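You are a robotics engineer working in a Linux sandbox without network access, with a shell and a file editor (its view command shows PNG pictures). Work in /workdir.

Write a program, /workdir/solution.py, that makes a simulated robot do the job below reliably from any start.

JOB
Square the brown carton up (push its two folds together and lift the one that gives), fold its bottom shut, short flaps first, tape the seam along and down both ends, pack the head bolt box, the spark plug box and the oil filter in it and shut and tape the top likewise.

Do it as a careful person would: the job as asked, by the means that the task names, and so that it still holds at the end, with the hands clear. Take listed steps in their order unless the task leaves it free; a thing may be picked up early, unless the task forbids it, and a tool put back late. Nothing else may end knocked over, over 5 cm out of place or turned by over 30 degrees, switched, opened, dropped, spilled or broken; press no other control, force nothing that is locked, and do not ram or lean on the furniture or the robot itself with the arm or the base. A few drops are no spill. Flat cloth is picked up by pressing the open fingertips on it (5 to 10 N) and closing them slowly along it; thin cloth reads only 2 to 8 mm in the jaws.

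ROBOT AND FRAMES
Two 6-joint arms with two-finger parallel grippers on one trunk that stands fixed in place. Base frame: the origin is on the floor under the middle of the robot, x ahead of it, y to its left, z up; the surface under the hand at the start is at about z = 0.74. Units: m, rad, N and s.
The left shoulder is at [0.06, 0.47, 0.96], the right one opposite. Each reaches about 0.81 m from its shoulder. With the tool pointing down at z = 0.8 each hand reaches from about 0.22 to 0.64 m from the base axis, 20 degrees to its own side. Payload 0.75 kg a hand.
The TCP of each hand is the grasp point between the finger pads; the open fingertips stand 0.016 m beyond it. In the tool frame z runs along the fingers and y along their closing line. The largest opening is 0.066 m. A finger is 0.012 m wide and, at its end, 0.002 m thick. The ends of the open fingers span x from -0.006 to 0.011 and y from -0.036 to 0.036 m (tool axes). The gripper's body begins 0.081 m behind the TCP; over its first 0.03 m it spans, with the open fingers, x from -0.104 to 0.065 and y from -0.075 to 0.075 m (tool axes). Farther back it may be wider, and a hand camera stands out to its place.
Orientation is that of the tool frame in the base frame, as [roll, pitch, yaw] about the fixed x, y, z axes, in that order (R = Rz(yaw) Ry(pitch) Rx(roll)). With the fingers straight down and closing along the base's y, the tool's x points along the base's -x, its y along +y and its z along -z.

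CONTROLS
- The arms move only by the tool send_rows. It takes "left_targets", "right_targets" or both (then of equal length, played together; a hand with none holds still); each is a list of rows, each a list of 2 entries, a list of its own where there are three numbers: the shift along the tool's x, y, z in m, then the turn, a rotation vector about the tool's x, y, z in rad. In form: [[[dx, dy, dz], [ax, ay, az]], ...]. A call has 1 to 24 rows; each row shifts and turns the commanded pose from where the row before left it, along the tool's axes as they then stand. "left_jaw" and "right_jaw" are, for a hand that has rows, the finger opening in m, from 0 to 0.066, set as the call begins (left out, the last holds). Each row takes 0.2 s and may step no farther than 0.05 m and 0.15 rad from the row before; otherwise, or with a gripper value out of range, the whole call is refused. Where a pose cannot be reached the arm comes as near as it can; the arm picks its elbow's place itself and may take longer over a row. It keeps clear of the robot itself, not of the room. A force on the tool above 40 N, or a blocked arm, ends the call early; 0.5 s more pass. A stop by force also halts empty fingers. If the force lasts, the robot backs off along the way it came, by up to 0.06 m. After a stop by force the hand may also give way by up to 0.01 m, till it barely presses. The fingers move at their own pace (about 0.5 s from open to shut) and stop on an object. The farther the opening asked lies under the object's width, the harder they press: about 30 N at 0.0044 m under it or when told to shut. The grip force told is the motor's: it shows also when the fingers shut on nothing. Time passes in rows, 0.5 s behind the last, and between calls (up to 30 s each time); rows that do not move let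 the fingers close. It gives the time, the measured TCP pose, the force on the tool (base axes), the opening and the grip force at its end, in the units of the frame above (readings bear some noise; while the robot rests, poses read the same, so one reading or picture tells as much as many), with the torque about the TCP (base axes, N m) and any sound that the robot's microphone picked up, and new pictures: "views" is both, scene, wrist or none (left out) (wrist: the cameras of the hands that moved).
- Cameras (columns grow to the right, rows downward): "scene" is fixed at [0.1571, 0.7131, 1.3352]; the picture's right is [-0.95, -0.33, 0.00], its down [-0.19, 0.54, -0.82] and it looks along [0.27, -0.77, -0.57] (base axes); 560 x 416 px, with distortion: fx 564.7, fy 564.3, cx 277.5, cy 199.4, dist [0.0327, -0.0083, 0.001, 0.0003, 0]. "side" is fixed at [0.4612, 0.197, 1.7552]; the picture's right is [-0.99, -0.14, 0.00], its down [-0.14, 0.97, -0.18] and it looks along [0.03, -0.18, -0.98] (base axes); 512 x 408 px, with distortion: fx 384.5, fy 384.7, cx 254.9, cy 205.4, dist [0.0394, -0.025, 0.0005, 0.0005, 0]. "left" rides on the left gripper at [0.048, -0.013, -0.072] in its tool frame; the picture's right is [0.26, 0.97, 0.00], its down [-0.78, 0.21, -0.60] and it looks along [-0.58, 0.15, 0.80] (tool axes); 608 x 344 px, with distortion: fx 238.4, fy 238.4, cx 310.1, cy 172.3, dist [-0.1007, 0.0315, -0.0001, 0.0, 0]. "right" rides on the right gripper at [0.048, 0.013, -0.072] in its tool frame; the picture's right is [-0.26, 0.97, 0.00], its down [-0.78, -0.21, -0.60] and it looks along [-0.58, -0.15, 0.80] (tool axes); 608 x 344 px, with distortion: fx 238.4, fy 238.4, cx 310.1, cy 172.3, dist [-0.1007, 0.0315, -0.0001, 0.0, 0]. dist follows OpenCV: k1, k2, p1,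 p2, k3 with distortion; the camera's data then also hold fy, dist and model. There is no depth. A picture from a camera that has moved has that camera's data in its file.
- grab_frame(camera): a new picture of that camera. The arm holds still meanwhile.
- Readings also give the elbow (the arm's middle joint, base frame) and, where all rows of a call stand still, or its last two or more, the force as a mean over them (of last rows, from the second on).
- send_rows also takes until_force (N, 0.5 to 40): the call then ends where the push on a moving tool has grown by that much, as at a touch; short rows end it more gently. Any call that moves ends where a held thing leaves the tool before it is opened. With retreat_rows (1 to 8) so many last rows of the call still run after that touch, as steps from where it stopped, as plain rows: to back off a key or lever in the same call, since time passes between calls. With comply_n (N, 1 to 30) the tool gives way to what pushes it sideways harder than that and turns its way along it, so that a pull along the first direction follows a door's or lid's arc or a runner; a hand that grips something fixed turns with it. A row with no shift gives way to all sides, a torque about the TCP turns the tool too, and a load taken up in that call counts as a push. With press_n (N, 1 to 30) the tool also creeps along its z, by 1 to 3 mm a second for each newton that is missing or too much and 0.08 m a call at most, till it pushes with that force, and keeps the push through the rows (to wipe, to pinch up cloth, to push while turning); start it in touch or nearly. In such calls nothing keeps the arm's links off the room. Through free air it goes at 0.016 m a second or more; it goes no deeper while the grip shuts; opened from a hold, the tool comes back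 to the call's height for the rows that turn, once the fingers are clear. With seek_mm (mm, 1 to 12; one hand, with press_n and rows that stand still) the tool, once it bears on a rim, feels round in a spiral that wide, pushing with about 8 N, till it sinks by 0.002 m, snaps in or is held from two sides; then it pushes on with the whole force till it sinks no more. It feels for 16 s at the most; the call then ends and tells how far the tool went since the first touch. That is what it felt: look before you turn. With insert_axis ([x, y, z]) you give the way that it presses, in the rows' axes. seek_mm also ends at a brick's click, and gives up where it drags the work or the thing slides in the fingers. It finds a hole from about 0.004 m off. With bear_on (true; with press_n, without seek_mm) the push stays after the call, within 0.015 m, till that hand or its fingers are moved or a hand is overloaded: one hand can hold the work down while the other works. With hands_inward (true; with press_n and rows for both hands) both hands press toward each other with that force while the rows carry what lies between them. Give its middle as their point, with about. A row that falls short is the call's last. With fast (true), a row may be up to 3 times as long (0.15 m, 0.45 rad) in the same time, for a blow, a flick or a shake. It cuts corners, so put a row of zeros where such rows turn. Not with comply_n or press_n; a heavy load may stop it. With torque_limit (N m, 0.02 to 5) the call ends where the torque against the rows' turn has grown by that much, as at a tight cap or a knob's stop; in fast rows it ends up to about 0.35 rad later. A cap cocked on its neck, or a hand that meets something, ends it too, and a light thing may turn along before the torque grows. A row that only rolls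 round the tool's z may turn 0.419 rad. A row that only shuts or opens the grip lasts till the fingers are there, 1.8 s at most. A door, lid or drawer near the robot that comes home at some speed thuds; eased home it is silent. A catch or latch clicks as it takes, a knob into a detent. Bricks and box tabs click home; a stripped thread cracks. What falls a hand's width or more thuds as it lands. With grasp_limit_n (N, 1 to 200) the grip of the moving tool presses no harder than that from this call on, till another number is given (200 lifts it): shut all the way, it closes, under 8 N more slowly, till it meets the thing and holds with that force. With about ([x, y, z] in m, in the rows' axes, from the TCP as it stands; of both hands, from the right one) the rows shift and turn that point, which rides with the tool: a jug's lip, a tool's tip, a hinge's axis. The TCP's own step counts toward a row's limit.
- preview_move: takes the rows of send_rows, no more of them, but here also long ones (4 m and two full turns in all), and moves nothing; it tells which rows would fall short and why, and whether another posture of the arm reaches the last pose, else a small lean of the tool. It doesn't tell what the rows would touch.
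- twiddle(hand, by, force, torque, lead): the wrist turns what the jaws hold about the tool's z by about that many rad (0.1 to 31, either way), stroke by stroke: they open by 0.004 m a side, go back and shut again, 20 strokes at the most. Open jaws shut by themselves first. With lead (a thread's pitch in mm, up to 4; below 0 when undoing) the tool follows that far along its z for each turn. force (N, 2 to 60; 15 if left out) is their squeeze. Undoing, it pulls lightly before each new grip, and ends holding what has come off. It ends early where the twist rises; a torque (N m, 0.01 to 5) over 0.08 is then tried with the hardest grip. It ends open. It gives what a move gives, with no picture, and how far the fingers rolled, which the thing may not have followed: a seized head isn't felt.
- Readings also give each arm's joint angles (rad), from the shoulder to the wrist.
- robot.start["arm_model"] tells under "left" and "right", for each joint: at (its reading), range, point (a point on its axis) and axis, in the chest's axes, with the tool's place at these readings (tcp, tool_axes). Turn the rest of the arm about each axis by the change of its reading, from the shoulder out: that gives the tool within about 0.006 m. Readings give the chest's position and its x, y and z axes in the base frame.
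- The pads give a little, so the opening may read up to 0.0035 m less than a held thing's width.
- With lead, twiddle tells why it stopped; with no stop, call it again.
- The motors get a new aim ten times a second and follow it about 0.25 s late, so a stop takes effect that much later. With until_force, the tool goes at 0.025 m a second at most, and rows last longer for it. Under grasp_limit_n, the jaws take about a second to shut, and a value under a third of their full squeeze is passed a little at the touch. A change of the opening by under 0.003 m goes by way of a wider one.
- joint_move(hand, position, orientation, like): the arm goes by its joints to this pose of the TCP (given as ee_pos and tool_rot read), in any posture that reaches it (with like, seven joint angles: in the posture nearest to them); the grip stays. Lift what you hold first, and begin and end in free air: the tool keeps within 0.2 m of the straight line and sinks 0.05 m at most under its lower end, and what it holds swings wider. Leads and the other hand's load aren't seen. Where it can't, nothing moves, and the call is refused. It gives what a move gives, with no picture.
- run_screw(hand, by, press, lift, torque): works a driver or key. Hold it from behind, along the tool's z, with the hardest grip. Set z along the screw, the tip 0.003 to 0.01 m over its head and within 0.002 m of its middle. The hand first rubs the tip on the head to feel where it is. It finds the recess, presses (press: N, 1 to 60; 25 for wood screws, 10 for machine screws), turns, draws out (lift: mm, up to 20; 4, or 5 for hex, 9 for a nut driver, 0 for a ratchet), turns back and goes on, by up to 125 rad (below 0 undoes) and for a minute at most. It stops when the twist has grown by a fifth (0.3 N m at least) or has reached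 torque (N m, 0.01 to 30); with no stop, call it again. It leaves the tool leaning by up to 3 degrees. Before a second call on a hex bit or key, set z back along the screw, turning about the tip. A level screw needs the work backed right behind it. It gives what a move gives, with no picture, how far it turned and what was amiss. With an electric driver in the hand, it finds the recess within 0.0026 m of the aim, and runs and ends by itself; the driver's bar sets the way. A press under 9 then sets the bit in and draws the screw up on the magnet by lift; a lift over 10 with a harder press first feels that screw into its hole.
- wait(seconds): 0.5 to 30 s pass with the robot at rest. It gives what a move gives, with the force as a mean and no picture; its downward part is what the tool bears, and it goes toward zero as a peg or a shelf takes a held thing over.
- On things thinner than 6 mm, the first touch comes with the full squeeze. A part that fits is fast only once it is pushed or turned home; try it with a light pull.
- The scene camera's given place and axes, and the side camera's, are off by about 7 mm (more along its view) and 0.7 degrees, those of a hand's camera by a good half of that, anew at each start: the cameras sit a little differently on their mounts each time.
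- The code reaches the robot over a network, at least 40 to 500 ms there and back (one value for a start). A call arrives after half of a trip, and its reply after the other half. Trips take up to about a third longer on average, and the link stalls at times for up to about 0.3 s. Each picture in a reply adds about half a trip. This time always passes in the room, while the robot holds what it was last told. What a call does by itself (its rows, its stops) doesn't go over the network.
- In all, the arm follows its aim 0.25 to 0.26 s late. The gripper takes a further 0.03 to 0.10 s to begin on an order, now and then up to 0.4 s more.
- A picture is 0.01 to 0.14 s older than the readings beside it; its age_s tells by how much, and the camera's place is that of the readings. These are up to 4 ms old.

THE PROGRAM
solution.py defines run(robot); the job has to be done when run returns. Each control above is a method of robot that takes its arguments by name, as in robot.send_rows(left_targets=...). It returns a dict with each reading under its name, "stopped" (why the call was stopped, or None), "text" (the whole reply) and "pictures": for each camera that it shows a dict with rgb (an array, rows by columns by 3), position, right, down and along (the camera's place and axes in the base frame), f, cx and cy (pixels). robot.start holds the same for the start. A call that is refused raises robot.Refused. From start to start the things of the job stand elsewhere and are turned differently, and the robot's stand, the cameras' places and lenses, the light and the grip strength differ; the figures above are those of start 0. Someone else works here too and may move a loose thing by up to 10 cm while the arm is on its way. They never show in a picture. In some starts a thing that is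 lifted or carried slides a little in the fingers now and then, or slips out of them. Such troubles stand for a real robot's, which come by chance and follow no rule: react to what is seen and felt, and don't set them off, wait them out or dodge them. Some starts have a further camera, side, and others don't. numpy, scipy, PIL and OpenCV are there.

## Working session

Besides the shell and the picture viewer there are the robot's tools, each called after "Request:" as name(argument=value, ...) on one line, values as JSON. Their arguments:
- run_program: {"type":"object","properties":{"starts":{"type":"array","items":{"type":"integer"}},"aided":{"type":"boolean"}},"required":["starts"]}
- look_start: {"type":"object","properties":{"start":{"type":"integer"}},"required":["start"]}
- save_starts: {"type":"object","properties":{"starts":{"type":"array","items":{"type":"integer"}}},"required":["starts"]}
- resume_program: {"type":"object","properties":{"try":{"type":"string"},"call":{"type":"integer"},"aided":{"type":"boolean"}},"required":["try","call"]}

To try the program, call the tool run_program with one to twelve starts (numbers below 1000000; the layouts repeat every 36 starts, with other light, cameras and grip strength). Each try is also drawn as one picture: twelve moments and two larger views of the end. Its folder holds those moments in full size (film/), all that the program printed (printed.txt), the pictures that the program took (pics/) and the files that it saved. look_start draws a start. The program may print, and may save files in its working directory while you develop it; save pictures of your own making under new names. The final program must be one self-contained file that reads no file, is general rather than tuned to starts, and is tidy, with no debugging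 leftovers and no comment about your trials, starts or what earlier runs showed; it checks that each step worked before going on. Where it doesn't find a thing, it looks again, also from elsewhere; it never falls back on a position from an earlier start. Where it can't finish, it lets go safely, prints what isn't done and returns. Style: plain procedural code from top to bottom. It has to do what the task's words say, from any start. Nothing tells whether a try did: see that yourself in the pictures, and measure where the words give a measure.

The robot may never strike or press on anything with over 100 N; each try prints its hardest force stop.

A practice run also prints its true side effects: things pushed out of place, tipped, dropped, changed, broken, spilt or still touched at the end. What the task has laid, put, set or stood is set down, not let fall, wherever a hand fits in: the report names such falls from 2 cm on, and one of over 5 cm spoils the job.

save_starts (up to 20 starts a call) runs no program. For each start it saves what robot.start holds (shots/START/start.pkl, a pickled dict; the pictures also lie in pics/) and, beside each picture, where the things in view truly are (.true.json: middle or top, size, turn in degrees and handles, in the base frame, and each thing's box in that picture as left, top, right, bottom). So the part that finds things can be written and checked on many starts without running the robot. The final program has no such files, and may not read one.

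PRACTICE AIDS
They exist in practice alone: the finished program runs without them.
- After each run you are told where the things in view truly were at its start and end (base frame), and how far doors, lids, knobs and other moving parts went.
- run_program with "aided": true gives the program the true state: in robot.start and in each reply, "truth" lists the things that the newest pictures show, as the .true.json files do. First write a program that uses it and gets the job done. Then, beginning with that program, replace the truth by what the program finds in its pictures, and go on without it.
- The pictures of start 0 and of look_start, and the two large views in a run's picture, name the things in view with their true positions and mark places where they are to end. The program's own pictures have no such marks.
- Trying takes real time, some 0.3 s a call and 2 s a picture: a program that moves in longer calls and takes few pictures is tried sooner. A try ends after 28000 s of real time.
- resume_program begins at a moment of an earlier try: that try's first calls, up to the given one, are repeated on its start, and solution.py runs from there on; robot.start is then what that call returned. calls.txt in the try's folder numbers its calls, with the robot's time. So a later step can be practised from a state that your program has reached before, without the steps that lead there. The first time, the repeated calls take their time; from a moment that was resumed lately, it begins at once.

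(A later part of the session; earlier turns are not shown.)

```bash
cd /workdir; cat src/h_tape.py dev/hooks.py dev/r1.py f3.py; cat src/c_vision.py
```

```text
# ---------------------------------------------------------------- taping
#
# The gun is taken from above by its handle. As it is lifted it swings in the fingers, until it hangs at an angle to them.

GUN_SPHERES = np.array([[-0.13, -0.017, 0, 0.02], [-0.05, -0.017, 0, 0.02], [0.036, 0.01, 0, 0.052], [0.1, -0.01, 0, 0.033], [0.1415, -0.05, 0, 0.02]])
HANGING = vec(37, 0, 0, 0, 0, 0)


def gun_in_hand(figures):
    """The gun's frame in the tool frame, by its swing, its other two turns and its shift."""
    return (shift(figures[3:] + 0.012 * EZ) @ turn('y', figures[0] - 90) @ turn('x', 180 + figures[1]) @ turn('z', figures[2])
            @ shift(0.002 * EZ - GRIP))


def note_held_gun(figures):
    JOB['held'] = np.array(figures, float)
    ARM['right']['load'] = np.column_stack([apply(gun_in_hand(figures), GUN_SPHERES[:, :3]), GUN_SPHERES[:, 3]])


def gun_lifting_way(T, skew, drag):
    """Down to the handle, and up along an arc round the gun's head, which is first dragged some way toward the robot."""
    arc = np.r_[0, 0, np.arange(0, 64, 7), 63]
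    ahead = 0.25 * (1 - cos(arc)) - drag * np.minimum(arc / 30, 1)
    above = np.r_[0.1, 0.045, 0.25 * sin(arc[2:-1]), 0.28]
    return T @ shift(GRIP) @ shift(ahead, 0, 0.01 + above) @ turn('y', arc / 6.3) @ pointing(skew, 90, 180)


def roller_way(T, stations, held):
    """The tool's poses for the roller's stations.

    A station is how far the roller is past the carton's middle, its height over the lid, how far the gun leans forward,
    and the forces along the seam and downward (N), for which the soft arm is sent farther.
    """
    along, height, lean, push, bear = np.array(stations, float).T

    def tool(lean):
        return T @ shift(-along, 0, LID + height) @ turn('y', 90 - lean) @ turn('x', 90) @ shift(-ROLLER) @ inverse(gun_in_hand(held))

    moment = -push * (0.2355 * cos(lean) + 0.033 * sin(lean)) - bear * (0.2355 * sin(lean) - 0.033 * cos(lean))
    return at(origin(tool(lean)) - np.outer(0.004 * push, axis(T, 0)) - np.outer(0.0022 * bear, EZ), tool(lean + 11.5 * moment))


ROLLING = END_WALL + ROLLER_RADIUS
HOVER = (-0.165, -0.04, -12, 0, 0)
SEAM = [HOVER, (-ROLLING, -0.065, -12, 3.5, 0), (-ROLLING, 0, -12, 3.5, 0), (-0.06, ROLLER_RADIUS, 10, 1, 3.5), (0, ROLLER_RADIUS, 30, 1, 3.5),
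        (0.1, ROLLER_RADIUS, 45, 1, 3.5), (0.14, -0.005, 58, 0, 0), (0.12, -0.05, 58, 0, 0), (0.16, -0.05, 58, 0, 0), (0.13, 0.08, 25, 0, 0)]


def hold_down_way(T, along, across, slant, heights):
    return fingertip(T @ shift(along, across, LID + 0.005 + np.array(heights)) @ pointing(slant, 35))


def straddle_way(T):
    """The open fingertips press both long flaps shut."""
    return hold_down_way(T, -0.03, 0, -35, (0.09, 0.055, 0.002, -0.04))


def aside_way(T):
    """The fingertips hold the carton by the edge of its far flap, out of the gun's way."""
    return hold_down_way(T, 0, 0.066, -43, (0.02, -0.05))


def taping_mark(T):
    note_held_gun(HANGING)
    mark = rate('right', roller_way(T, SEAM, HANGING), 0.02, ('table',), ('carton',))[0]
    ARM['right']['load'] = np.zeros((0, 4))
    return min(mark, rate('left', np.concatenate([straddle_way(T)[:3], aside_way(T)[:1]]), WIDE, (), ('carton',))[0])


def turning_way(lifted, hover, way_round):
    """From where the gun was lifted to the carton's end, turning about the upright so that it swings no further."""
    azimuths = heading(axis(lifted, 1)), heading(axis(hover, 1))
    total = (azimuths[1] - azimuths[0]) % 360 - 360 * way_round
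    level = subdivide({'right': [lifted, at(origin(hover), turn('z', -total) @ hover)]}, 0.02, 0.05)['right']
    return at(origin(level), turn('z', np.linspace(0, total, len(level))) @ level)


def take_gun():
    bring_carton([taping_mark], TAPING_PLACE)
    find_thing('tape gun', 'right')
    hover = roller_way(JOB['carton'], [HOVER], HANGING)[0]

    def way_of(skew, drag, way_round):
        lifting = gun_lifting_way(JOB['tape gun'], skew, drag)
        return np.concatenate([lifting, turning_way(lifting[-1], hover, way_round)[1:]])

    options = [(abs(skew) / 40 + drag / 2, skew, drag, way_round) for skew in range(-12, 13, 3) for drag in (0.02, 0.07, 0.12, 0.17) for way_round in (0, 1)]
    plans = {'right': best('right', way_of, options, 0.05, ('table',), ('tape gun',))}
    approach(plans)
    glide(part_of(plans, 1, 2), 0.02)
    dbg_gun('above')
    glide(part_of(plans, 2, 3), 0.01)
    settle('right')
    set_jaws({'right': 0})
    wait(1)
    dbg_gun('gripped')
    if abs(opening('right') - 0.0216) > 0.004:
        raise RuntimeError('the handle of the gun is not in the fingers')
    JOB['gun way'] = plans['right']['way']
    ARM['right']['busy'] = True
    glide(part_of(plans, 3, 13), 0.025)
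    dbg_gun('lifted')
    del OBSTACLES['tape gun']
    note_held_gun(HANGING)
    glide(part_of(plans, 13), 0.025)
    settle('right')
    dbg_gun('hover')
import pickle, base64, time, traceback, sys
DEV = {'log': None, 'n': 0, 'truth': {}, 't0': time.time()}
def _f(v):
    if isinstance(v, np.ndarray):
        if v.shape == (4, 4): return 'T(%s|%s)' % (np.round(origin(v), 3), np.round(Rotation.from_matrix(v[:3, :3]).as_euler('xyz', degrees=True)).astype(int))
        return np.array2string(v, precision=3, suppress_small=True, max_line_width=300)
    if isinstance(v, (float, np.floating)): return '%.4g' % v
    if isinstance(v, (tuple, list)): return '(' + ' '.join(_f(x) for x in v) + ')'
    if isinstance(v, dict): return '{' + ' '.join('%s:%s' % (k, _f(x)) for k, x in v.items()) + '}'
    return str(v)
def dbg(*a):
    if DEV['log'] is None: DEV['log'] = open('log.txt', 'w') if 'OFFLINE' not in globals() else sys.stdout
    print(*[_f(x) for x in a], file=DEV['log'], flush=True)
def dbg_reply(paths):
    r = ROBOT['reply']
    extra = [l.split(' (the readings')[0] for l in r['text'].split('\n') if l and not l.startswith(('left_', 'right_', 'clock', 'chest', 'right joints', 'left joints', 'stops so'))]
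    s = '  .%d t%.0f' % (DEV['n'], r['clock'])
    for h in paths:
        DEV.setdefault('loads', []).append((h, joints(h, ARM[h]['command'], bend_of(h))[0], motor_joints(h, r), r[h + '_ft_force'], r[h + '_wrist_torque'], DEV['n']))
        m = where(h); a = forward(h, ARM[h]['q'])[0]
        s += ' %s %s e%s r%s F%s g%.1f' % (h[0], np.round(origin(m), 3), np.round((origin(m) - origin(a)) * 1000).astype(int), np.round(np.degrees(rotation_vector(m @ inverse(a)))).astype(int), np.round(r[h + '_ft_force']).astype(int), r[h + '_finger_gap'] * 1000)
    dbg(s, *extra)
class Counter:
    def __init__(s, r): s._r = r
    def __getattr__(s, k):
        v = getattr(s._r, k)
        if k in ('start', 'Refused'): return v
        def f(*a, **kw):
            DEV['n'] += 1; r = v(*a, **kw)
            DEV['fresh'] = {t['name']: t for t in r.get('truth') or []} or DEV.get('fresh', {})
            DEV['truth'].update(DEV['fresh'])
            return r
        return f
STATE = ('ARM', 'OBSTACLES', 'CAMERA', 'JOB')
def dbg_mark(name):
    st = {k: globals()[k] for k in STATE if k in globals()}
    st.update(n=DEV['n'], name=name, truth=DEV['truth'], reply={k: v for k, v in ROBOT['reply'].items() if k not in ('pictures', 'truth')})
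    pickle.dump(st, open('mark_%s.pkl' % name, 'wb')); dbg('MARK', name, DEV['n'], 'real %.0f s' % (time.time() - DEV['t0']), 'cpu %.0f' % time.process_time())
def dbg_begin(robot):
    DEV['truth'].update({t['name']: t for t in robot.start.get('truth') or []})
    start_arms(Counter(robot))
    if not RESUME: return None
    st = min((pickle.loads(base64.b64decode(r)) for r in RESUME), key=lambda st: np.abs(vec(*st['reply']['left_ee_pos'], *st['reply']['right_ee_pos']) - vec(*robot.start['left_ee_pos'], *robot.start['right_ee_pos'])).sum()); DEV['n'] = st['n']; DEV['truth'].update(st['truth']); ROBOT['reply'] = st['reply']
    for k in STATE:
        if k in st: globals()[k].clear(); globals()[k].update(st[k])
    return st['name']
def dbg_truth(tag='', cam='side'):
    """an extra picture, only for the truth"""
    try: r = ROBOT['robot'].grab_frame(camera=cam)
    except Exception: r = ROBOT['robot'].grab_frame(camera='scene')
    dbg_state(tag)
def dbg_state(tag=''):
    T = DEV.get('fresh', {}); c = T.get('brown carton', {})
    dbg('##', tag, c.get('centre'), c.get('yaw'), c.get('tilt'), ' '.join('%s=%d' % (''.join(w[0] for w in n[13:].replace(' flap', '').replace('bottom', 'B').replace('top', 'T').split()), t['now']) for n, t in sorted(T.items()) if 'now' in t))
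def dbg_view(view): DEV.setdefault('views', []).append(dict({k: v for k, v in view.items() if k != 'colours'}, n=DEV['n'], truth=DEV.get('fresh')))
def dbg_draw(shape, view, T, edge, k=2):
    im = cv2.resize(view['rgb'], None, fx=k, fy=k, interpolation=cv2.INTER_CUBIC)
    for _, c in shape:
        n = len(c) // 2
        for i, j in [(a + o, (a + 1) % n + o) for o in (0, n) for a in range(n)] + ([(a, a + n) for a in range(n)] if n == 4 else []):
            P = np.linspace(c[i], c[j], 8)
            if (((P - origin(T)) @ axis(T, 2)) > 0.02).all():
                cv2.polylines(im, [np.clip((distort(view, flatten(T, P)) + 0.5) * k * 16 - 8, -1e5, 1e5).astype(np.int32)], False, (0, 255, 255), 1, cv2.LINE_AA, 4)
    if edge is not None:
        for p, e in zip(edge[3], misses(shape, [view], [T], [edge])[0]): cv2.circle(im, tuple(((p + 0.5) * k).astype(int).tolist()), 2, (0, 0, 255) if abs(e) < 2 else (255, 0, 0), -1)
    return im
def dbg_fit(shape, views, eyes, edges): DEV['fit'] = (shape, views, eyes, edges)
def dbg_ims(k=2):
    shape, views, eyes, edges = DEV['fit']
    return [dbg_draw(shape, *a, k) for a in zip(views, eyes, edges)]
def dbg_gauge():
    return DEV.get('gauge', np.eye(4))
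def dbg_save(tag):
    if 'OFFLINE' in globals(): return
    DEV['k'] = DEV.get('k', 0) + 1
    ims = dbg_ims(1); h = max(i.shape[0] for i in ims)
    cv2.imwrite('fit_%03d_%s.jpg' % (DEV['n'], tag.replace(' ', '')), np.hstack([np.pad(i, ((0, h - i.shape[0]), (0, 0), (0, 0))) for i in ims[-3:]])[:, :, ::-1])
def dbg_thing(name, place, doubt, share):
    t = DEV['truth'].get(name if name != 'tape gun' else 'red tape gun')
    dbg('THING', name, place, 'doubt', doubt * vec(1000, 1000, 1), 'share', share, 'true', t and (t['centre'], t['yaw'], t.get('tilt'))); dbg_save(name)
def dbg_carton(figures, doubt, share, n):
    dbg('CARTON', figures, 'doubt', np.round(doubt * np.r_[1000, 1000, np.ones(len(doubt) - 2)], 1), 'share', share, 'fits', n); dbg_state(); dbg_save('carton')
def dbg_check(d, share):
    dbg('CHECK', d * vec(1000, 1000, 1), 'share', share); dbg_save('check')
def stages(robot, steps):
    at = dbg_begin(robot); names = [n for n, _ in steps]
    try:
        for n, f in steps[names.index(at) + 1 if at else 0:]:
            f(); dbg_mark(n)
    except Exception:
        dbg(traceback.format_exc()); print(traceback.format_exc()[-300:])
    pickle.dump(DEV.get('loads', []), open('loads.pkl', 'wb'))
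    pickle.dump(DEV.get('views', [])[-40:], open('views.pkl', 'wb'))
def dbg_leaflet(place, views):
    t = DEV['truth'].get('leaflet')
    dbg('LEAFLET', place, origin(lying(*place) @ shift(0.0965, 0, 0))[:2], 'true', t and (t['centre'], t['yaw'] + 90), match(probes(leaflet_shape(lying(0, 0, 0))), lying(*place, 0)[None], views))
def dbg_gun(tag):
    dbg_truth(tag); g = DEV['fresh'].get('red tape gun')
    if not g: return
    W = where('right'); c, h = vec(*g['centre']), vec(*g['handles'][0]); I = inverse(W)
    s = '   gun in tool c %s h %s' % (np.round(apply(I, c) * 1000), np.round(apply(I, h) * 1000))
    if 'held' in JOB:
        G = W @ gun_in_hand(JOB['held']); C = inverse(JOB['carton'])
        u = axis(JOB['carton'], 0); d = unit(c - h); y = unit(u - d * (u @ d)); a = np.arctan2(0.017, 0.094); gx = d * np.cos(a) - y * np.sin(a); gy = d * np.sin(a) + y * np.cos(a); ro = c + 0.1415 * gx - 0.05 * gy
        f = lambda p: np.round((apply(C, p) * vec(-1, 1, 1) - LID * EZ) * 1000)
        s += ' roller true %s model %s lean %.0f model %.0f' % (f(ro), f(apply(G, ROLLER)), np.degrees(np.arctan2(gx @ u, -gx[2])), np.degrees(np.arctan2(axis(G, 0) @ u, -axis(G, 0)[2])))
    dbg(s, g['yaw'], g['tilt'])
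def gunviews():
    views=[]
    for k in range(2):
        G=where('right')@gun_in_hand(JOB['held']); views.append(look('left',apply(G,ROLL),0.3,views,steep=0.1))
    take('scene'); take('right'); dbg_gun('seen')
def run(robot): stages(robot,[('survey',survey),('square',square_up),('stand',lambda:(stand_up(),withdraw(*HANDS),find_standing())),('shorts',fold_short_flaps),('longs',fold_long_flaps),('gun',take_gun),('gunviews',gunviews)])
exec(open('/workdir/fake.py').read())
trial([square_up,stand_up,fold_short_flaps,fold_long_flaps,take_gun],range(int(sys.argv[1]),36,2))
# ---------------------------------------------------------------- seeing
#
# A shape is a list of parts (colour, corners): prisms whose corners are two equal rings, one after the other.
# It is found by sliding it over the colour in the pictures and then fitting its outline to their edges.

CAMERA = {}


def take(name):
    """A new picture with its camera's data."""
    reply = ROBOT['reply']
    picture = ROBOT['robot'].grab_frame(camera=name)['pictures'][name]
    given = shift(picture['position'])
    given[:3, :3] = Rotation.from_matrix(np.column_stack([picture['right'], picture['down'], picture['along']])).as_matrix()
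    camera = CAMERA.setdefault(name, {'correction': np.zeros(6), 'tints': []})
    view = {'name': name, 'rgb': picture['rgb'], 'mount': given, 'colours': {},
            'focus': vec(picture['f'], picture.get('fy', picture['f'])), 'centre': vec(picture['cx'], picture['cy']),
            'dist': np.array(picture.get('dist', np.zeros(5)), float)}
    if name in HANDS:
        view.update(q=motor_joints(name, reply), mount=inverse(read_pose(name, reply)) @ given)
    pixels = picture['rgb'][::3, ::3].reshape(-1, 3) + 8.0
    tint = np.log(pixels / pixels[:, 1:2])
    pale = (pixels.min(1) > 110) & (pixels.max(1) < 261) & (np.abs(tint[:, 0] - 0.03) < 0.09) & (np.abs(tint[:, 2] + 0.1) < 0.13)
    if len(camera['tints']) < 7 and pale.sum() > 200:
        camera['tints'].append(np.median(tint[pale & (pixels[:, 1] >= np.median(pixels[pale, 1]))], axis=0))
    dbg_view(view)
    return view


def eye(view, offset=None, correction=None):
    """The pose of a view's camera, by the calibration in use or the one given."""
    name = view['name']
    correction = CAMERA[name]['correction'] if correction is None else correction
    T = view['mount'] @ twist(correction[:3], correction[3:])
    return forward(name, view['q'] + (ARM[name]['offset'] if offset is None else offset))[0] @ T if name in HANDS else T


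def flatten(T, points):
    """Points as directions from a camera at T."""
    local = (points - origin(T)) @ T[:3, :3]
    return local[..., :2] / np.maximum(local[..., 2:], 0.01)


def distort(view, xy):
    k1, k2, p1, p2, k3 = view['dist']
    x, y = xy[..., 0], xy[..., 1]
    r2 = np.minimum(x * x + y * y, 4.0)
    bent = xy * (1 + r2 * (k1 + r2 * (k2 + r2 * k3)))[..., None]
    bent += np.stack([2 * p1 * x * y + p2 * (r2 + 2 * x * x), p1 * (r2 + 2 * y * y) + 2 * p2 * x * y], -1)
    return bent * view['focus'] + view['centre']


def colour(view, name):
    """How much each pixel has of a colour, from 0 to about 1. 'robot' is what is dark and grey."""
    if name not in view['colours']:
        tints = CAMERA[view['name']]['tints'] or [vec(0.03, 0, -0.1)]
        rgb = (cv2.GaussianBlur(view['rgb'].astype(np.float32), (0, 0), 0.7) + 8) / np.exp(np.median(tints, axis=0)).astype(np.float32)
        r, g, b = np.moveaxis(rgb / np.percentile(rgb[::4, ::4, 1], 92), -1, 0)
        rg, gb = np.log(r / g), np.log(g / b)
        recipes = {
            'robot': lambda: (g < 0.5) & (np.abs(rg) + np.abs(gb) < 0.2 + 0.02 / g),
            'brown': lambda: np.minimum(rg / 0.15, gb / 0.21) * np.clip(g / 0.1 - 1, 0, 1),
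            'print': lambda: np.minimum(rg / 0.07, gb / 0.07) * np.clip(g / 0.1 - 1, 0, 1),
            'tape': lambda: np.minimum((rg - 0.19) / 0.12, (gb - 0.27) / 0.15),
            'orange': lambda: (rg + gb - 0.5) / 0.4 * np.clip(rg / 0.15, 0, 1),
            'red': lambda: (rg - 1.2 * gb - 0.05) / 0.5,
            'yellow': lambda: (g - b) / 0.55 * np.clip((gb - 0.3) / 0.2, 0, 1) * np.clip((0.5 - rg) / 0.15, 0, 1),
            'green': lambda: (g - r - 0.03) / 0.3 * np.clip((gb + 0.08) / 0.1, 0, 1),
            'blue': lambda: np.minimum((-rg - gb - 0.4) / 0.5, (-gb - 0.2) / 0.2),
            'white': lambda: np.minimum(np.minimum(r, g), b) / 1.2}
        view['colours'][name] = np.clip(recipes[name](), 0, 1).astype(np.float32)
    return view['colours'][name]


def sample(view, name, pixels, outside=0.0):
    return map_coordinates(colour(view, name), np.moveaxis(pixels[..., ::-1], -1, 0), order=1, cval=outside)


def seen_as(view, name, points):
    """How much of a colour shows at points, and whether they can be seen."""
    pixels = distort(view, flatten(eye(view), points))
    return sample(view, name, pixels), 1 - sample(view, 'robot', pixels, 1.0)


def block(T, half):
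    return apply(T, np.array([[x, y, z] for z in (-1, 1) for x, y in ((-1, -1), (1, -1), (1, 1), (-1, 1))]) * half)


def drum(T, radii, heights):
    around = np.arange(0, 360, 18)
    return apply(T, np.vstack([np.column_stack([r * cos(around), r * sin(around), np.full(len(around), z)]) for r, z in zip(radii, heights)]))


def probes(shape):
    """Points (colour, places, weight) inside a shape's parts and round those that are flat."""
    found = []
    for name in dict.fromkeys(name for name, _ in shape):
        inner, outer = [], []
        for corners in [corners for other, corners in shape if other == name]:
            rings = corners.reshape(2, -1, 3)
            flat = np.linalg.norm(rings[0, 0] - rings[1, 0]) < 1e-4
            if len(corners) == 8:
                rings = np.concatenate([rings + (np.roll(rings, -1, 1) - rings) * part for part in (0, 1 / 3, 2 / 3)], 1)
            rim = rings.reshape(-1, 3) if np.linalg.norm(rings[0, 0] - rings[1, 0]) > 0.01 else rings.mean(0)
            middle = corners.mean(0)
            inner += [middle + (rim - middle) * 0.87, middle + (rim[::2] - middle) * 0.45]
            if flat and name != 'white':
                outer.append(middle + (rim - middle) * 1.25)
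        found.append((name, np.vstack(inner), 0.3 if name == 'white' else 1.0))
        if outer:
            found.append((name, np.vstack(outer), -0.7))
    return found


def match(points, poses, views):
    """How well the probe points agree with the pictures at each of a stack of poses."""
    total = np.zeros(len(poses))
    for name, places, weight in points:
        for view in views:
            value, visible = seen_as(view, name, apply(poses, places))
            total += weight * (value * visible + 0.3 * (1 - visible) * (weight > 0)).mean(-1) / len(views)
    return total


def search(shape, views, guess, reach, yaws, step):
    """The place and turn on the table (x, y, yaw) near a guess at which a shape, given about the origin, matches best."""
    points = probes(shape)
    x, y = np.meshgrid(*[np.arange(-r, r + step / 2, step) + g for g, r in zip(guess, np.broadcast_to(reach, 2))])
    places = np.column_stack([x.ravel(), y.ravel()])
    if len(places) > 150:
        name, inside, _ = points[0]
        hub = [(name, inside.mean(0) + (inside[::4] - inside.mean(0)) * 0.3, 1)]
        likely = np.max([match(hub, lying(*places.T, guess[2] + yaw, 0), views) for yaw in yaws[::max(1, len(yaws) // 6)]], axis=0)
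        places = places[np.argsort(-likely + np.linalg.norm(places - guess[:2], axis=1) * 0.05)[:150 + len(places) // 20]]
    tries = np.array([(x, y, guess[2] + yaw) for x, y in places for yaw in yaws])
    spacing = vec(step, step, np.ptp(yaws) / max(len(yaws) - 1, 1))
    for keep in (12, 6, 3, 1):
        marks = match(points, lying(*tries.T, 0), views) - 0.1 * np.linalg.norm(tries[:, :2] - guess[:2], axis=1)
        leaders = tries[np.argsort(-marks)[:keep]]
        spacing = spacing / 2
        tries = (leaders[:, None] + np.array(list(product((-1, 0, 1), repeat=3))) * spacing).reshape(-1, 3)
    return leaders[0]


def outline(shape, view, T, reach):
    """Where the pictured edges lie near the outline of a shape.

    Gives the corner numbers and share along them of the outline's points that have an edge, the edges' pixels,
    and how many points could have had one.
    """
    flat = flatten(T, np.vstack([corners for _, corners in shape]))
    height, width = view['rgb'].shape[:2]
    pad = 150
    plain = flat * view['focus'] + view['centre'] + pad
    starts = np.cumsum([0] + [len(corners) for _, corners in shape])
    found, expected = [np.zeros((0, 5))], 0
    for name in dict.fromkeys(name for name, _ in shape):
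        canvas = np.zeros((2 * (height + 2 * pad), 2 * (width + 2 * pad)), np.uint8)
        sides = []
        for (other, _), first, last in zip(shape, starts, starts[1:]):
            if other == name:
                hull = first + cv2.convexHull(plain[first:last].astype(np.float32), returnPoints=False)[:, 0]
                cv2.fillConvexPoly(canvas, np.clip(plain[hull] * 32, -4e5, 4e5).astype(np.int32), 1, shift=4)
                for i, j in zip(hull, np.roll(hull, -1)):
                    length = np.linalg.norm(plain[j] - plain[i])
                    count = min(int(length / 5 + 0.6), 60)
                    sides += [(i, j, (k + 0.5) / count) for k in range(count)]
        if not sides:
            continue
        sides = np.array(sides)
        i, j, share = sides[:, 0].astype(int), sides[:, 1].astype(int), sides[:, 2:]
        corners = np.vstack([corners for _, corners in shape])
        here, ahead = [flatten(T, corners[i] + (corners[j] - corners[i]) * (share + more)) for more in (0, 0.01)]
        outward = unit(ahead - here + 1e-12)[:, ::-1] * vec(1, -1)
        beside = (here * view['focus'] + view['centre'] + pad)[:, None] + outward[:, None] * vec(1.2, 4)[:, None]
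        rim = map_coordinates(canvas, 2 * np.moveaxis(beside[..., ::-1], -1, 0), order=0, cval=1).max(1) == 0
        steps = np.arange(-reach - 4, reach + 4.1, 0.5)
        lines = distort(view, here[rim, None] + outward[rim, None] * steps[:, None] / view['focus'])
        values = sample(view, name, lines)
        hidden = sample(view, 'robot', lines, 1.0) > 0.5
        drop = (values[:, 2:-14] + values[:, 4:-12] + values[:, 6:-10] - values[:, 10:-6] - values[:, 12:-4] - values[:, 14:-2]) / 3
        k = np.argmax(drop * (1 - 0.4 * np.abs(steps[8:-8]) / reach), axis=1)
        rows = np.arange(len(k))[:, None]
        window = k[:, None] + np.arange(2, 16)
        fall = np.maximum(-np.diff(values[rows, window], axis=1), 0) ** 2 + 1e-9
        along = (fall * (steps[window[:, 1:]] - 0.25)).sum(1) / fall.sum(1)
        good = (drop[rows[:, 0], k] > (0.12 if name == 'white' else 0.2)) & ~hidden[rows, window[:, [0, 1, -2, -1]]].any(1)
        expected += (good | ~hidden[:, len(steps) // 2 - 8:len(steps) // 2 + 9].any(1)).sum()
        found.append(np.column_stack([sides[rim], distort(view, here[rim] + outward[rim] * along[:, None] / view['focus'])])[good])
    found = np.vstack(found)
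    return found[:, 0].astype(int), found[:, 1].astype(int), found[:, 2:3], found[:, 3:], expected


def misses(shape, views, eyes, edges):
    """By how many pixels the edges found miss the shape's outline, view by view."""
    corners = np.vstack([corners for _, corners in shape])
    errors = []
    for view, T, (i, j, share, pixels, _) in zip(views, eyes, edges):
        here, ahead = [distort(view, flatten(T, corners[i] + (corners[j] - corners[i]) * (share + more))) for more in (0, 0.01)]
        along, off = unit(ahead - here + 1e-9), pixels - here
        errors.append(off[:, 0] * along[:, 1] - off[:, 1] * along[:, 0])
    return errors


def fit(shape_of, views, guess, spread, reaches=(10, 6, 3, 3), eyes_of=None, start=None):
    """The figures near a guess whose shape fits the pictures best.

    Also gives their standard errors and the share of the visible outline that was met.
    """
    guess, spread = np.array(guess, float), np.array(spread, float)
    fixed = [eye(view) for view in views]
    eyes_of = eyes_of or (lambda figures: fixed)
    z = np.zeros(len(guess)) if start is None else (start - guess) / spread
    for reach in reaches:
        figures = guess + spread * z
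        shape = shape_of(figures)
        edges = [outline(shape, view, T, reach) for view, T in zip(views, eyes_of(figures))]
        scale = max(reach / 4, 0.8)

        def residuals(z):
            error = np.concatenate(misses(shape_of(guess + spread * z), views, eyes_of(guess + spread * z), edges))
            return np.r_[np.sign(error) * np.sqrt(np.log1p((error / scale) ** 2)) * 0.7, z]

        solved = least_squares(residuals, z, max_nfev=8, ftol=1e-3)
        z = solved.x
    figures = guess + spread * z
    met = (np.abs(np.concatenate(misses(shape_of(figures), views, eyes_of(figures), edges))) < 2).sum()
    doubt = spread * np.sqrt(np.diag(np.linalg.inv(solved.jac.T @ solved.jac)))
    dbg_fit(shape_of(figures), views, eyes_of(figures), edges)
    return figures, doubt, met / max(sum(edge[-1] for edge in edges), 25)
```

```bash
cd /workdir; cat dev/e15.py; cat fake.py ff.sh lg.sh mk2.py
```

```text
def down():
    N=K['N']; c,u,w,yaw=K['c']; L=68
    def put(a,z,dw=0,**k):
        p,R=G(a,z,L); return go({'right':(p+dw*w,R)},step=0.005,**k)
    go({'left':aim('left',-0.015*EZ)},step=0.005); see('top')
    go({'right':Gf(0.13,r0,55,1,-N*0.4)},step=0.005); see('edge')
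    a,z=0.14,-0.005; put(a,z); m=see('off'); dw=-m[1]; a+=0.135-m[0]; z+=-0.03-m[2]; put(a,z,dw); m=see('fix')
    for k in range(12):
        a-=0.006; r=put(a,z,dw); m=see(k)
        if ripped(r): break
    for k in range(4):
        z-=0.010; r=put(a,z,dw); m=see('down')
    K['azw']=a,z,dw
def off():
    a,z,dw=K['azw']; c,u,w,yaw=K['c']
    go({'right':G(0.16,-0.05,68)},step=0.008); see('free')
    go({'right':Gf(0.114+r0+0.03,0.02,45)},step=0.015); see('away')
    go({'right':Gf(0.114+r0+0.0,0.08,25)},step=0.015); see('away')
    fly({'left':aim('left',0.11*EZ)},step=0.015)
    e=c-0.114*u+0.03*EZ; R=tool(-85,30); fly({'left':(e-0.17*R[:,2]+0.02*w,R)},jaws={'left':0.066}); see('watch','left'); snap('scene')
def run(robot): stages(robot,[side,down,off])
exec(open('/workdir/off2.py').read())
LAY=pickle.load(open('/workdir/layouts.pkl','rb'))
VERB=[False]; NOTE=[]
def dbg(*a):
    if a and a[0]=='approach': NOTE.append('/'.join('%.1f'%m for m,_ in a[1].values()))
    if a and a[0]=='drag': NOTE.append('drag>%s'%(None if a[3] is None else '%.2f,%.2f,%d'%tuple(a[3])))
    if VERB[0]: print(*[_f(x) for x in a])
def dbg_reply(paths):
    c,r=spheres('left',ARM['left']['q'][None],ARM['left']['jaw']); d=(distance_to_arm(c,'right')-r).min()
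    if d<0.005: NOTE.append('ARMS%d'%(d*1000))
def dbg_truth(*a,**k): pass
def command_for(hand,q,drag): return forward(hand,q)[0]
class FakeRobot:
    def __init__(s):
        s.q={h:joints(h,shift(0.33,0.42*SIDE[h],1.06)@pointing(0,80),1)[0] for h in HANDS}; s.jaw={h:WIDE for h in HANDS}; s.t=0; s.n=0; s.start=s.reply()
    def reply(s):
        r=dict(stopped=None,text='heard: rip snap',clock=s.t); s.n+=1
        for h in HANDS:
            T=forward(h,s.q[h])[0]; r.update({h+'_joint angles':np.insert(s.q[h],2,0),h+'_ee_pos':origin(T),h+'_tool_rot':Rotation.from_matrix(T[:3,:3]).as_euler('xyz'),h+'_finger_gap':s.jaw[h],h+'_ft_force':np.zeros(3)})
        return r
    def send_rows(s,**k):
        for h in HANDS:
            if h+'_targets' in k: s.q[h]=ARM[h]['q'].copy(); n=len(k[h+'_targets'])
            if h+'_jaw' in k: s.jaw[h]=k[h+'_jaw']
        s.t+=0.2*n+0.8; return s.reply()
    def joint_move(s,**k): s.t+=2; return s.reply()
    def wait(s,seconds): s.t+=seconds; return s.reply()
def feel(directions,farthest,*a,**k):
    press({h:[aim(h,0.006*d)] for h,d in directions.items()}); return {h:aim(h) for h in directions}
def lag(hand): return 0.005*axis(aim(hand),2)*vec(1,1,0)/max(np.linalg.norm(axis(aim(hand),2)[:2]),0.1)
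def settle(*h): pass
def take(name): ROBOT['robot'].t+=2; return dict(name=name,q=ARM[name]['q'] if name in HANDS else None,mount=shift(0.048,0,-0.072))
def eye(view): return forward(view['name'],view['q'])[0]@view['mount']
def find_carton(shape_of,guesses,spread):
    views=[]
    for hand in HANDS:
        if not ARM[hand]['busy']: views.append(look(hand,origin(JOB['carton'])+0.02*EZ,0.33,views,steep=0.15))
    return np.array(guesses[0],float)
def break_open(plans,along): return feel_table(plans,{'left':0,'right':0.008})
def check_carton(*c): pass
def find_thing(name,hand,views=()):
    return [look(hand,origin(JOB[name]),0.27)]
LEAF={s:place_of(lying(x,y,w)@shift(-0.1065,0,0)) for s,(x,y,w) in {34:(0.694,-0.026,-15),26:(0.702,-0.167,-7),8:(0.749,-0.194,12),3:(0.761,-0.162,-7),25:(0.761,-0.117,-4),14:(0.751,-0.272,-1)}.items()}
BASE=dict(OBSTACLES)
def setup(s):
    L=LAY[s]; JOB.clear(); JOB['done']=[]; OBSTACLES.clear(); OBSTACLES.update(BASE); NOTE.clear()
    for h in HANDS: ARM[h].update(load=np.zeros((0,4)),busy=False)
    start_arms(FakeRobot()); note_tube([*L['carton'],2])
    note_leaflet(lying(*LEAF.get(s,(0.66,-0.15,0))),0.44)
    b=lying(*L['spark plug box']); OBSTACLES['board']=[(b@shift(0,0,0),BOARD*vec(0.5,0.53,1))]
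    for n in list(GOODS)+['tape gun']: note_thing(n,resting(n,*L[n]))
    JOB['near edge']=min(block(T, half)[:, 0].min() for name in ('carton', 'board', 'tape gun') for T, half in OBSTACLES[name])
def trial(steps,starts=range(36)):
    for s in starts:
        setup(s); t=time.time()
        try:
            for f in steps: NOTE.append('|'); f()
        except RuntimeError as e: NOTE.append('FAIL %s'%e); VERB[0] and traceback.print_exc()
        print('%2d'%s,' '.join(NOTE),'  sim %d cpu %.0f'%(ROBOT['robot'].t,time.time()-t),flush=True)
def dbg_gun(*a): pass
_dbg0=dbg
def dbg(*a):
    if a and a[0]=='place': NOTE.append('@%.2f,%.2f,%d m%.1f n%d'%(*a[1],a[2],a[3]))
    _dbg0(*a)
_open=opening
def opening(hand): return _open(hand) if _open(hand)>0 else 0.0216
def skip_to_standing():
    x,y,yaw=STOOD[NOW[0]]; note_carton(standing(x,y,yaw,UPRIGHT),85,UPRIGHT,UPRIGHT)
NOW=[0]; _setup=setup
def setup(s): NOW[0]=s; _setup(s)
STOOD={int(l.split()[0]):eval(l.split('|')[-1].split()[0]) for l in open('/workdir/stood.txt')}
def why(hand,way,jaw,touching=(),moving=()):
    way=subdivide({hand:list(way)+[way[-1]]},0.04,0.2)[hand]; out=[]
    for b in (1,-1):
        q,m=joints(hand,way,b); k=m.argmin(); j=np.abs(np.diff(q,axis=0)).max()
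        rs={n:room(hand,q,jaw,touching,tuple(o for o in list(OBSTACLES)+[OTHER[hand]] if o!=n)).min() for n in OBSTACLES if n not in moving}; n=min(rs,key=rs.get)
        out.append('b%d m%.2f@%d/%d q%s jump%.1f %s%.0f'%(b,m[k],k,len(q),np.degrees(q[k]).round().astype(int),j,n,rs[n]*1000))
    print(hand,' | '.join(out))
#!/bin/bash
cd /workdir; export OMP_NUM_THREADS=1; (timeout 560 python3 $1 0 > v/f0.txt 2>&1 & timeout 560 python3 $1 1 > v/f1.txt 2>&1; wait); sort -n v/f0.txt v/f1.txt
#!/bin/bash
# lg.sh run [from-pattern] : short logs
for d in /workdir/runs/$1*; do echo "== $(basename $d)"; awk -v p="${2:-.}" '$0~p{f=1} f' $d/log.txt | grep -v -E '^  \.[0-9]+ t.*g[0-9.]+$|^  File|^    |^Traceback|^calibrated|^THING' | sed 's/ (the readings are.*//' | cut -c1-${W:-150}; done
#!/usr/bin/env python3
# mk2.py [dev files...] [@run:mark] | final
import sys,base64,pickle,glob,re
out=''.join(open(f).read() for f in sorted(glob.glob('/workdir/src/*.py')));res='RESUME=[]\n'
if sys.argv[1:]==['final']:
    out=''.join(l for l in out.splitlines(True) if not l.strip().startswith('dbg')); assert 'dbg' not in out
    out=out.rstrip('\n')+'\n'
else:
    out+=open('/workdir/dev/hooks.py').read()
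    for a in sys.argv[1:]:
        if a.startswith('@'):
            run,m=a[1:].split(':'); d=sorted(glob.glob(f'/workdir/runs/{run}*'))[-1]; b=open(f'{d}/mark_{m}.pkl','rb').read()
            res+='RESUME.append(%r)\n'%base64.b64encode(b).decode(); print('resume',d.split('/')[-1],pickle.loads(b)['n'])
        else: out+=open(f'/workdir/dev/{a}.py').read()
    out+=res
open('/workdir/solution.py','w').write(out); compile(out,'s','exec')
```

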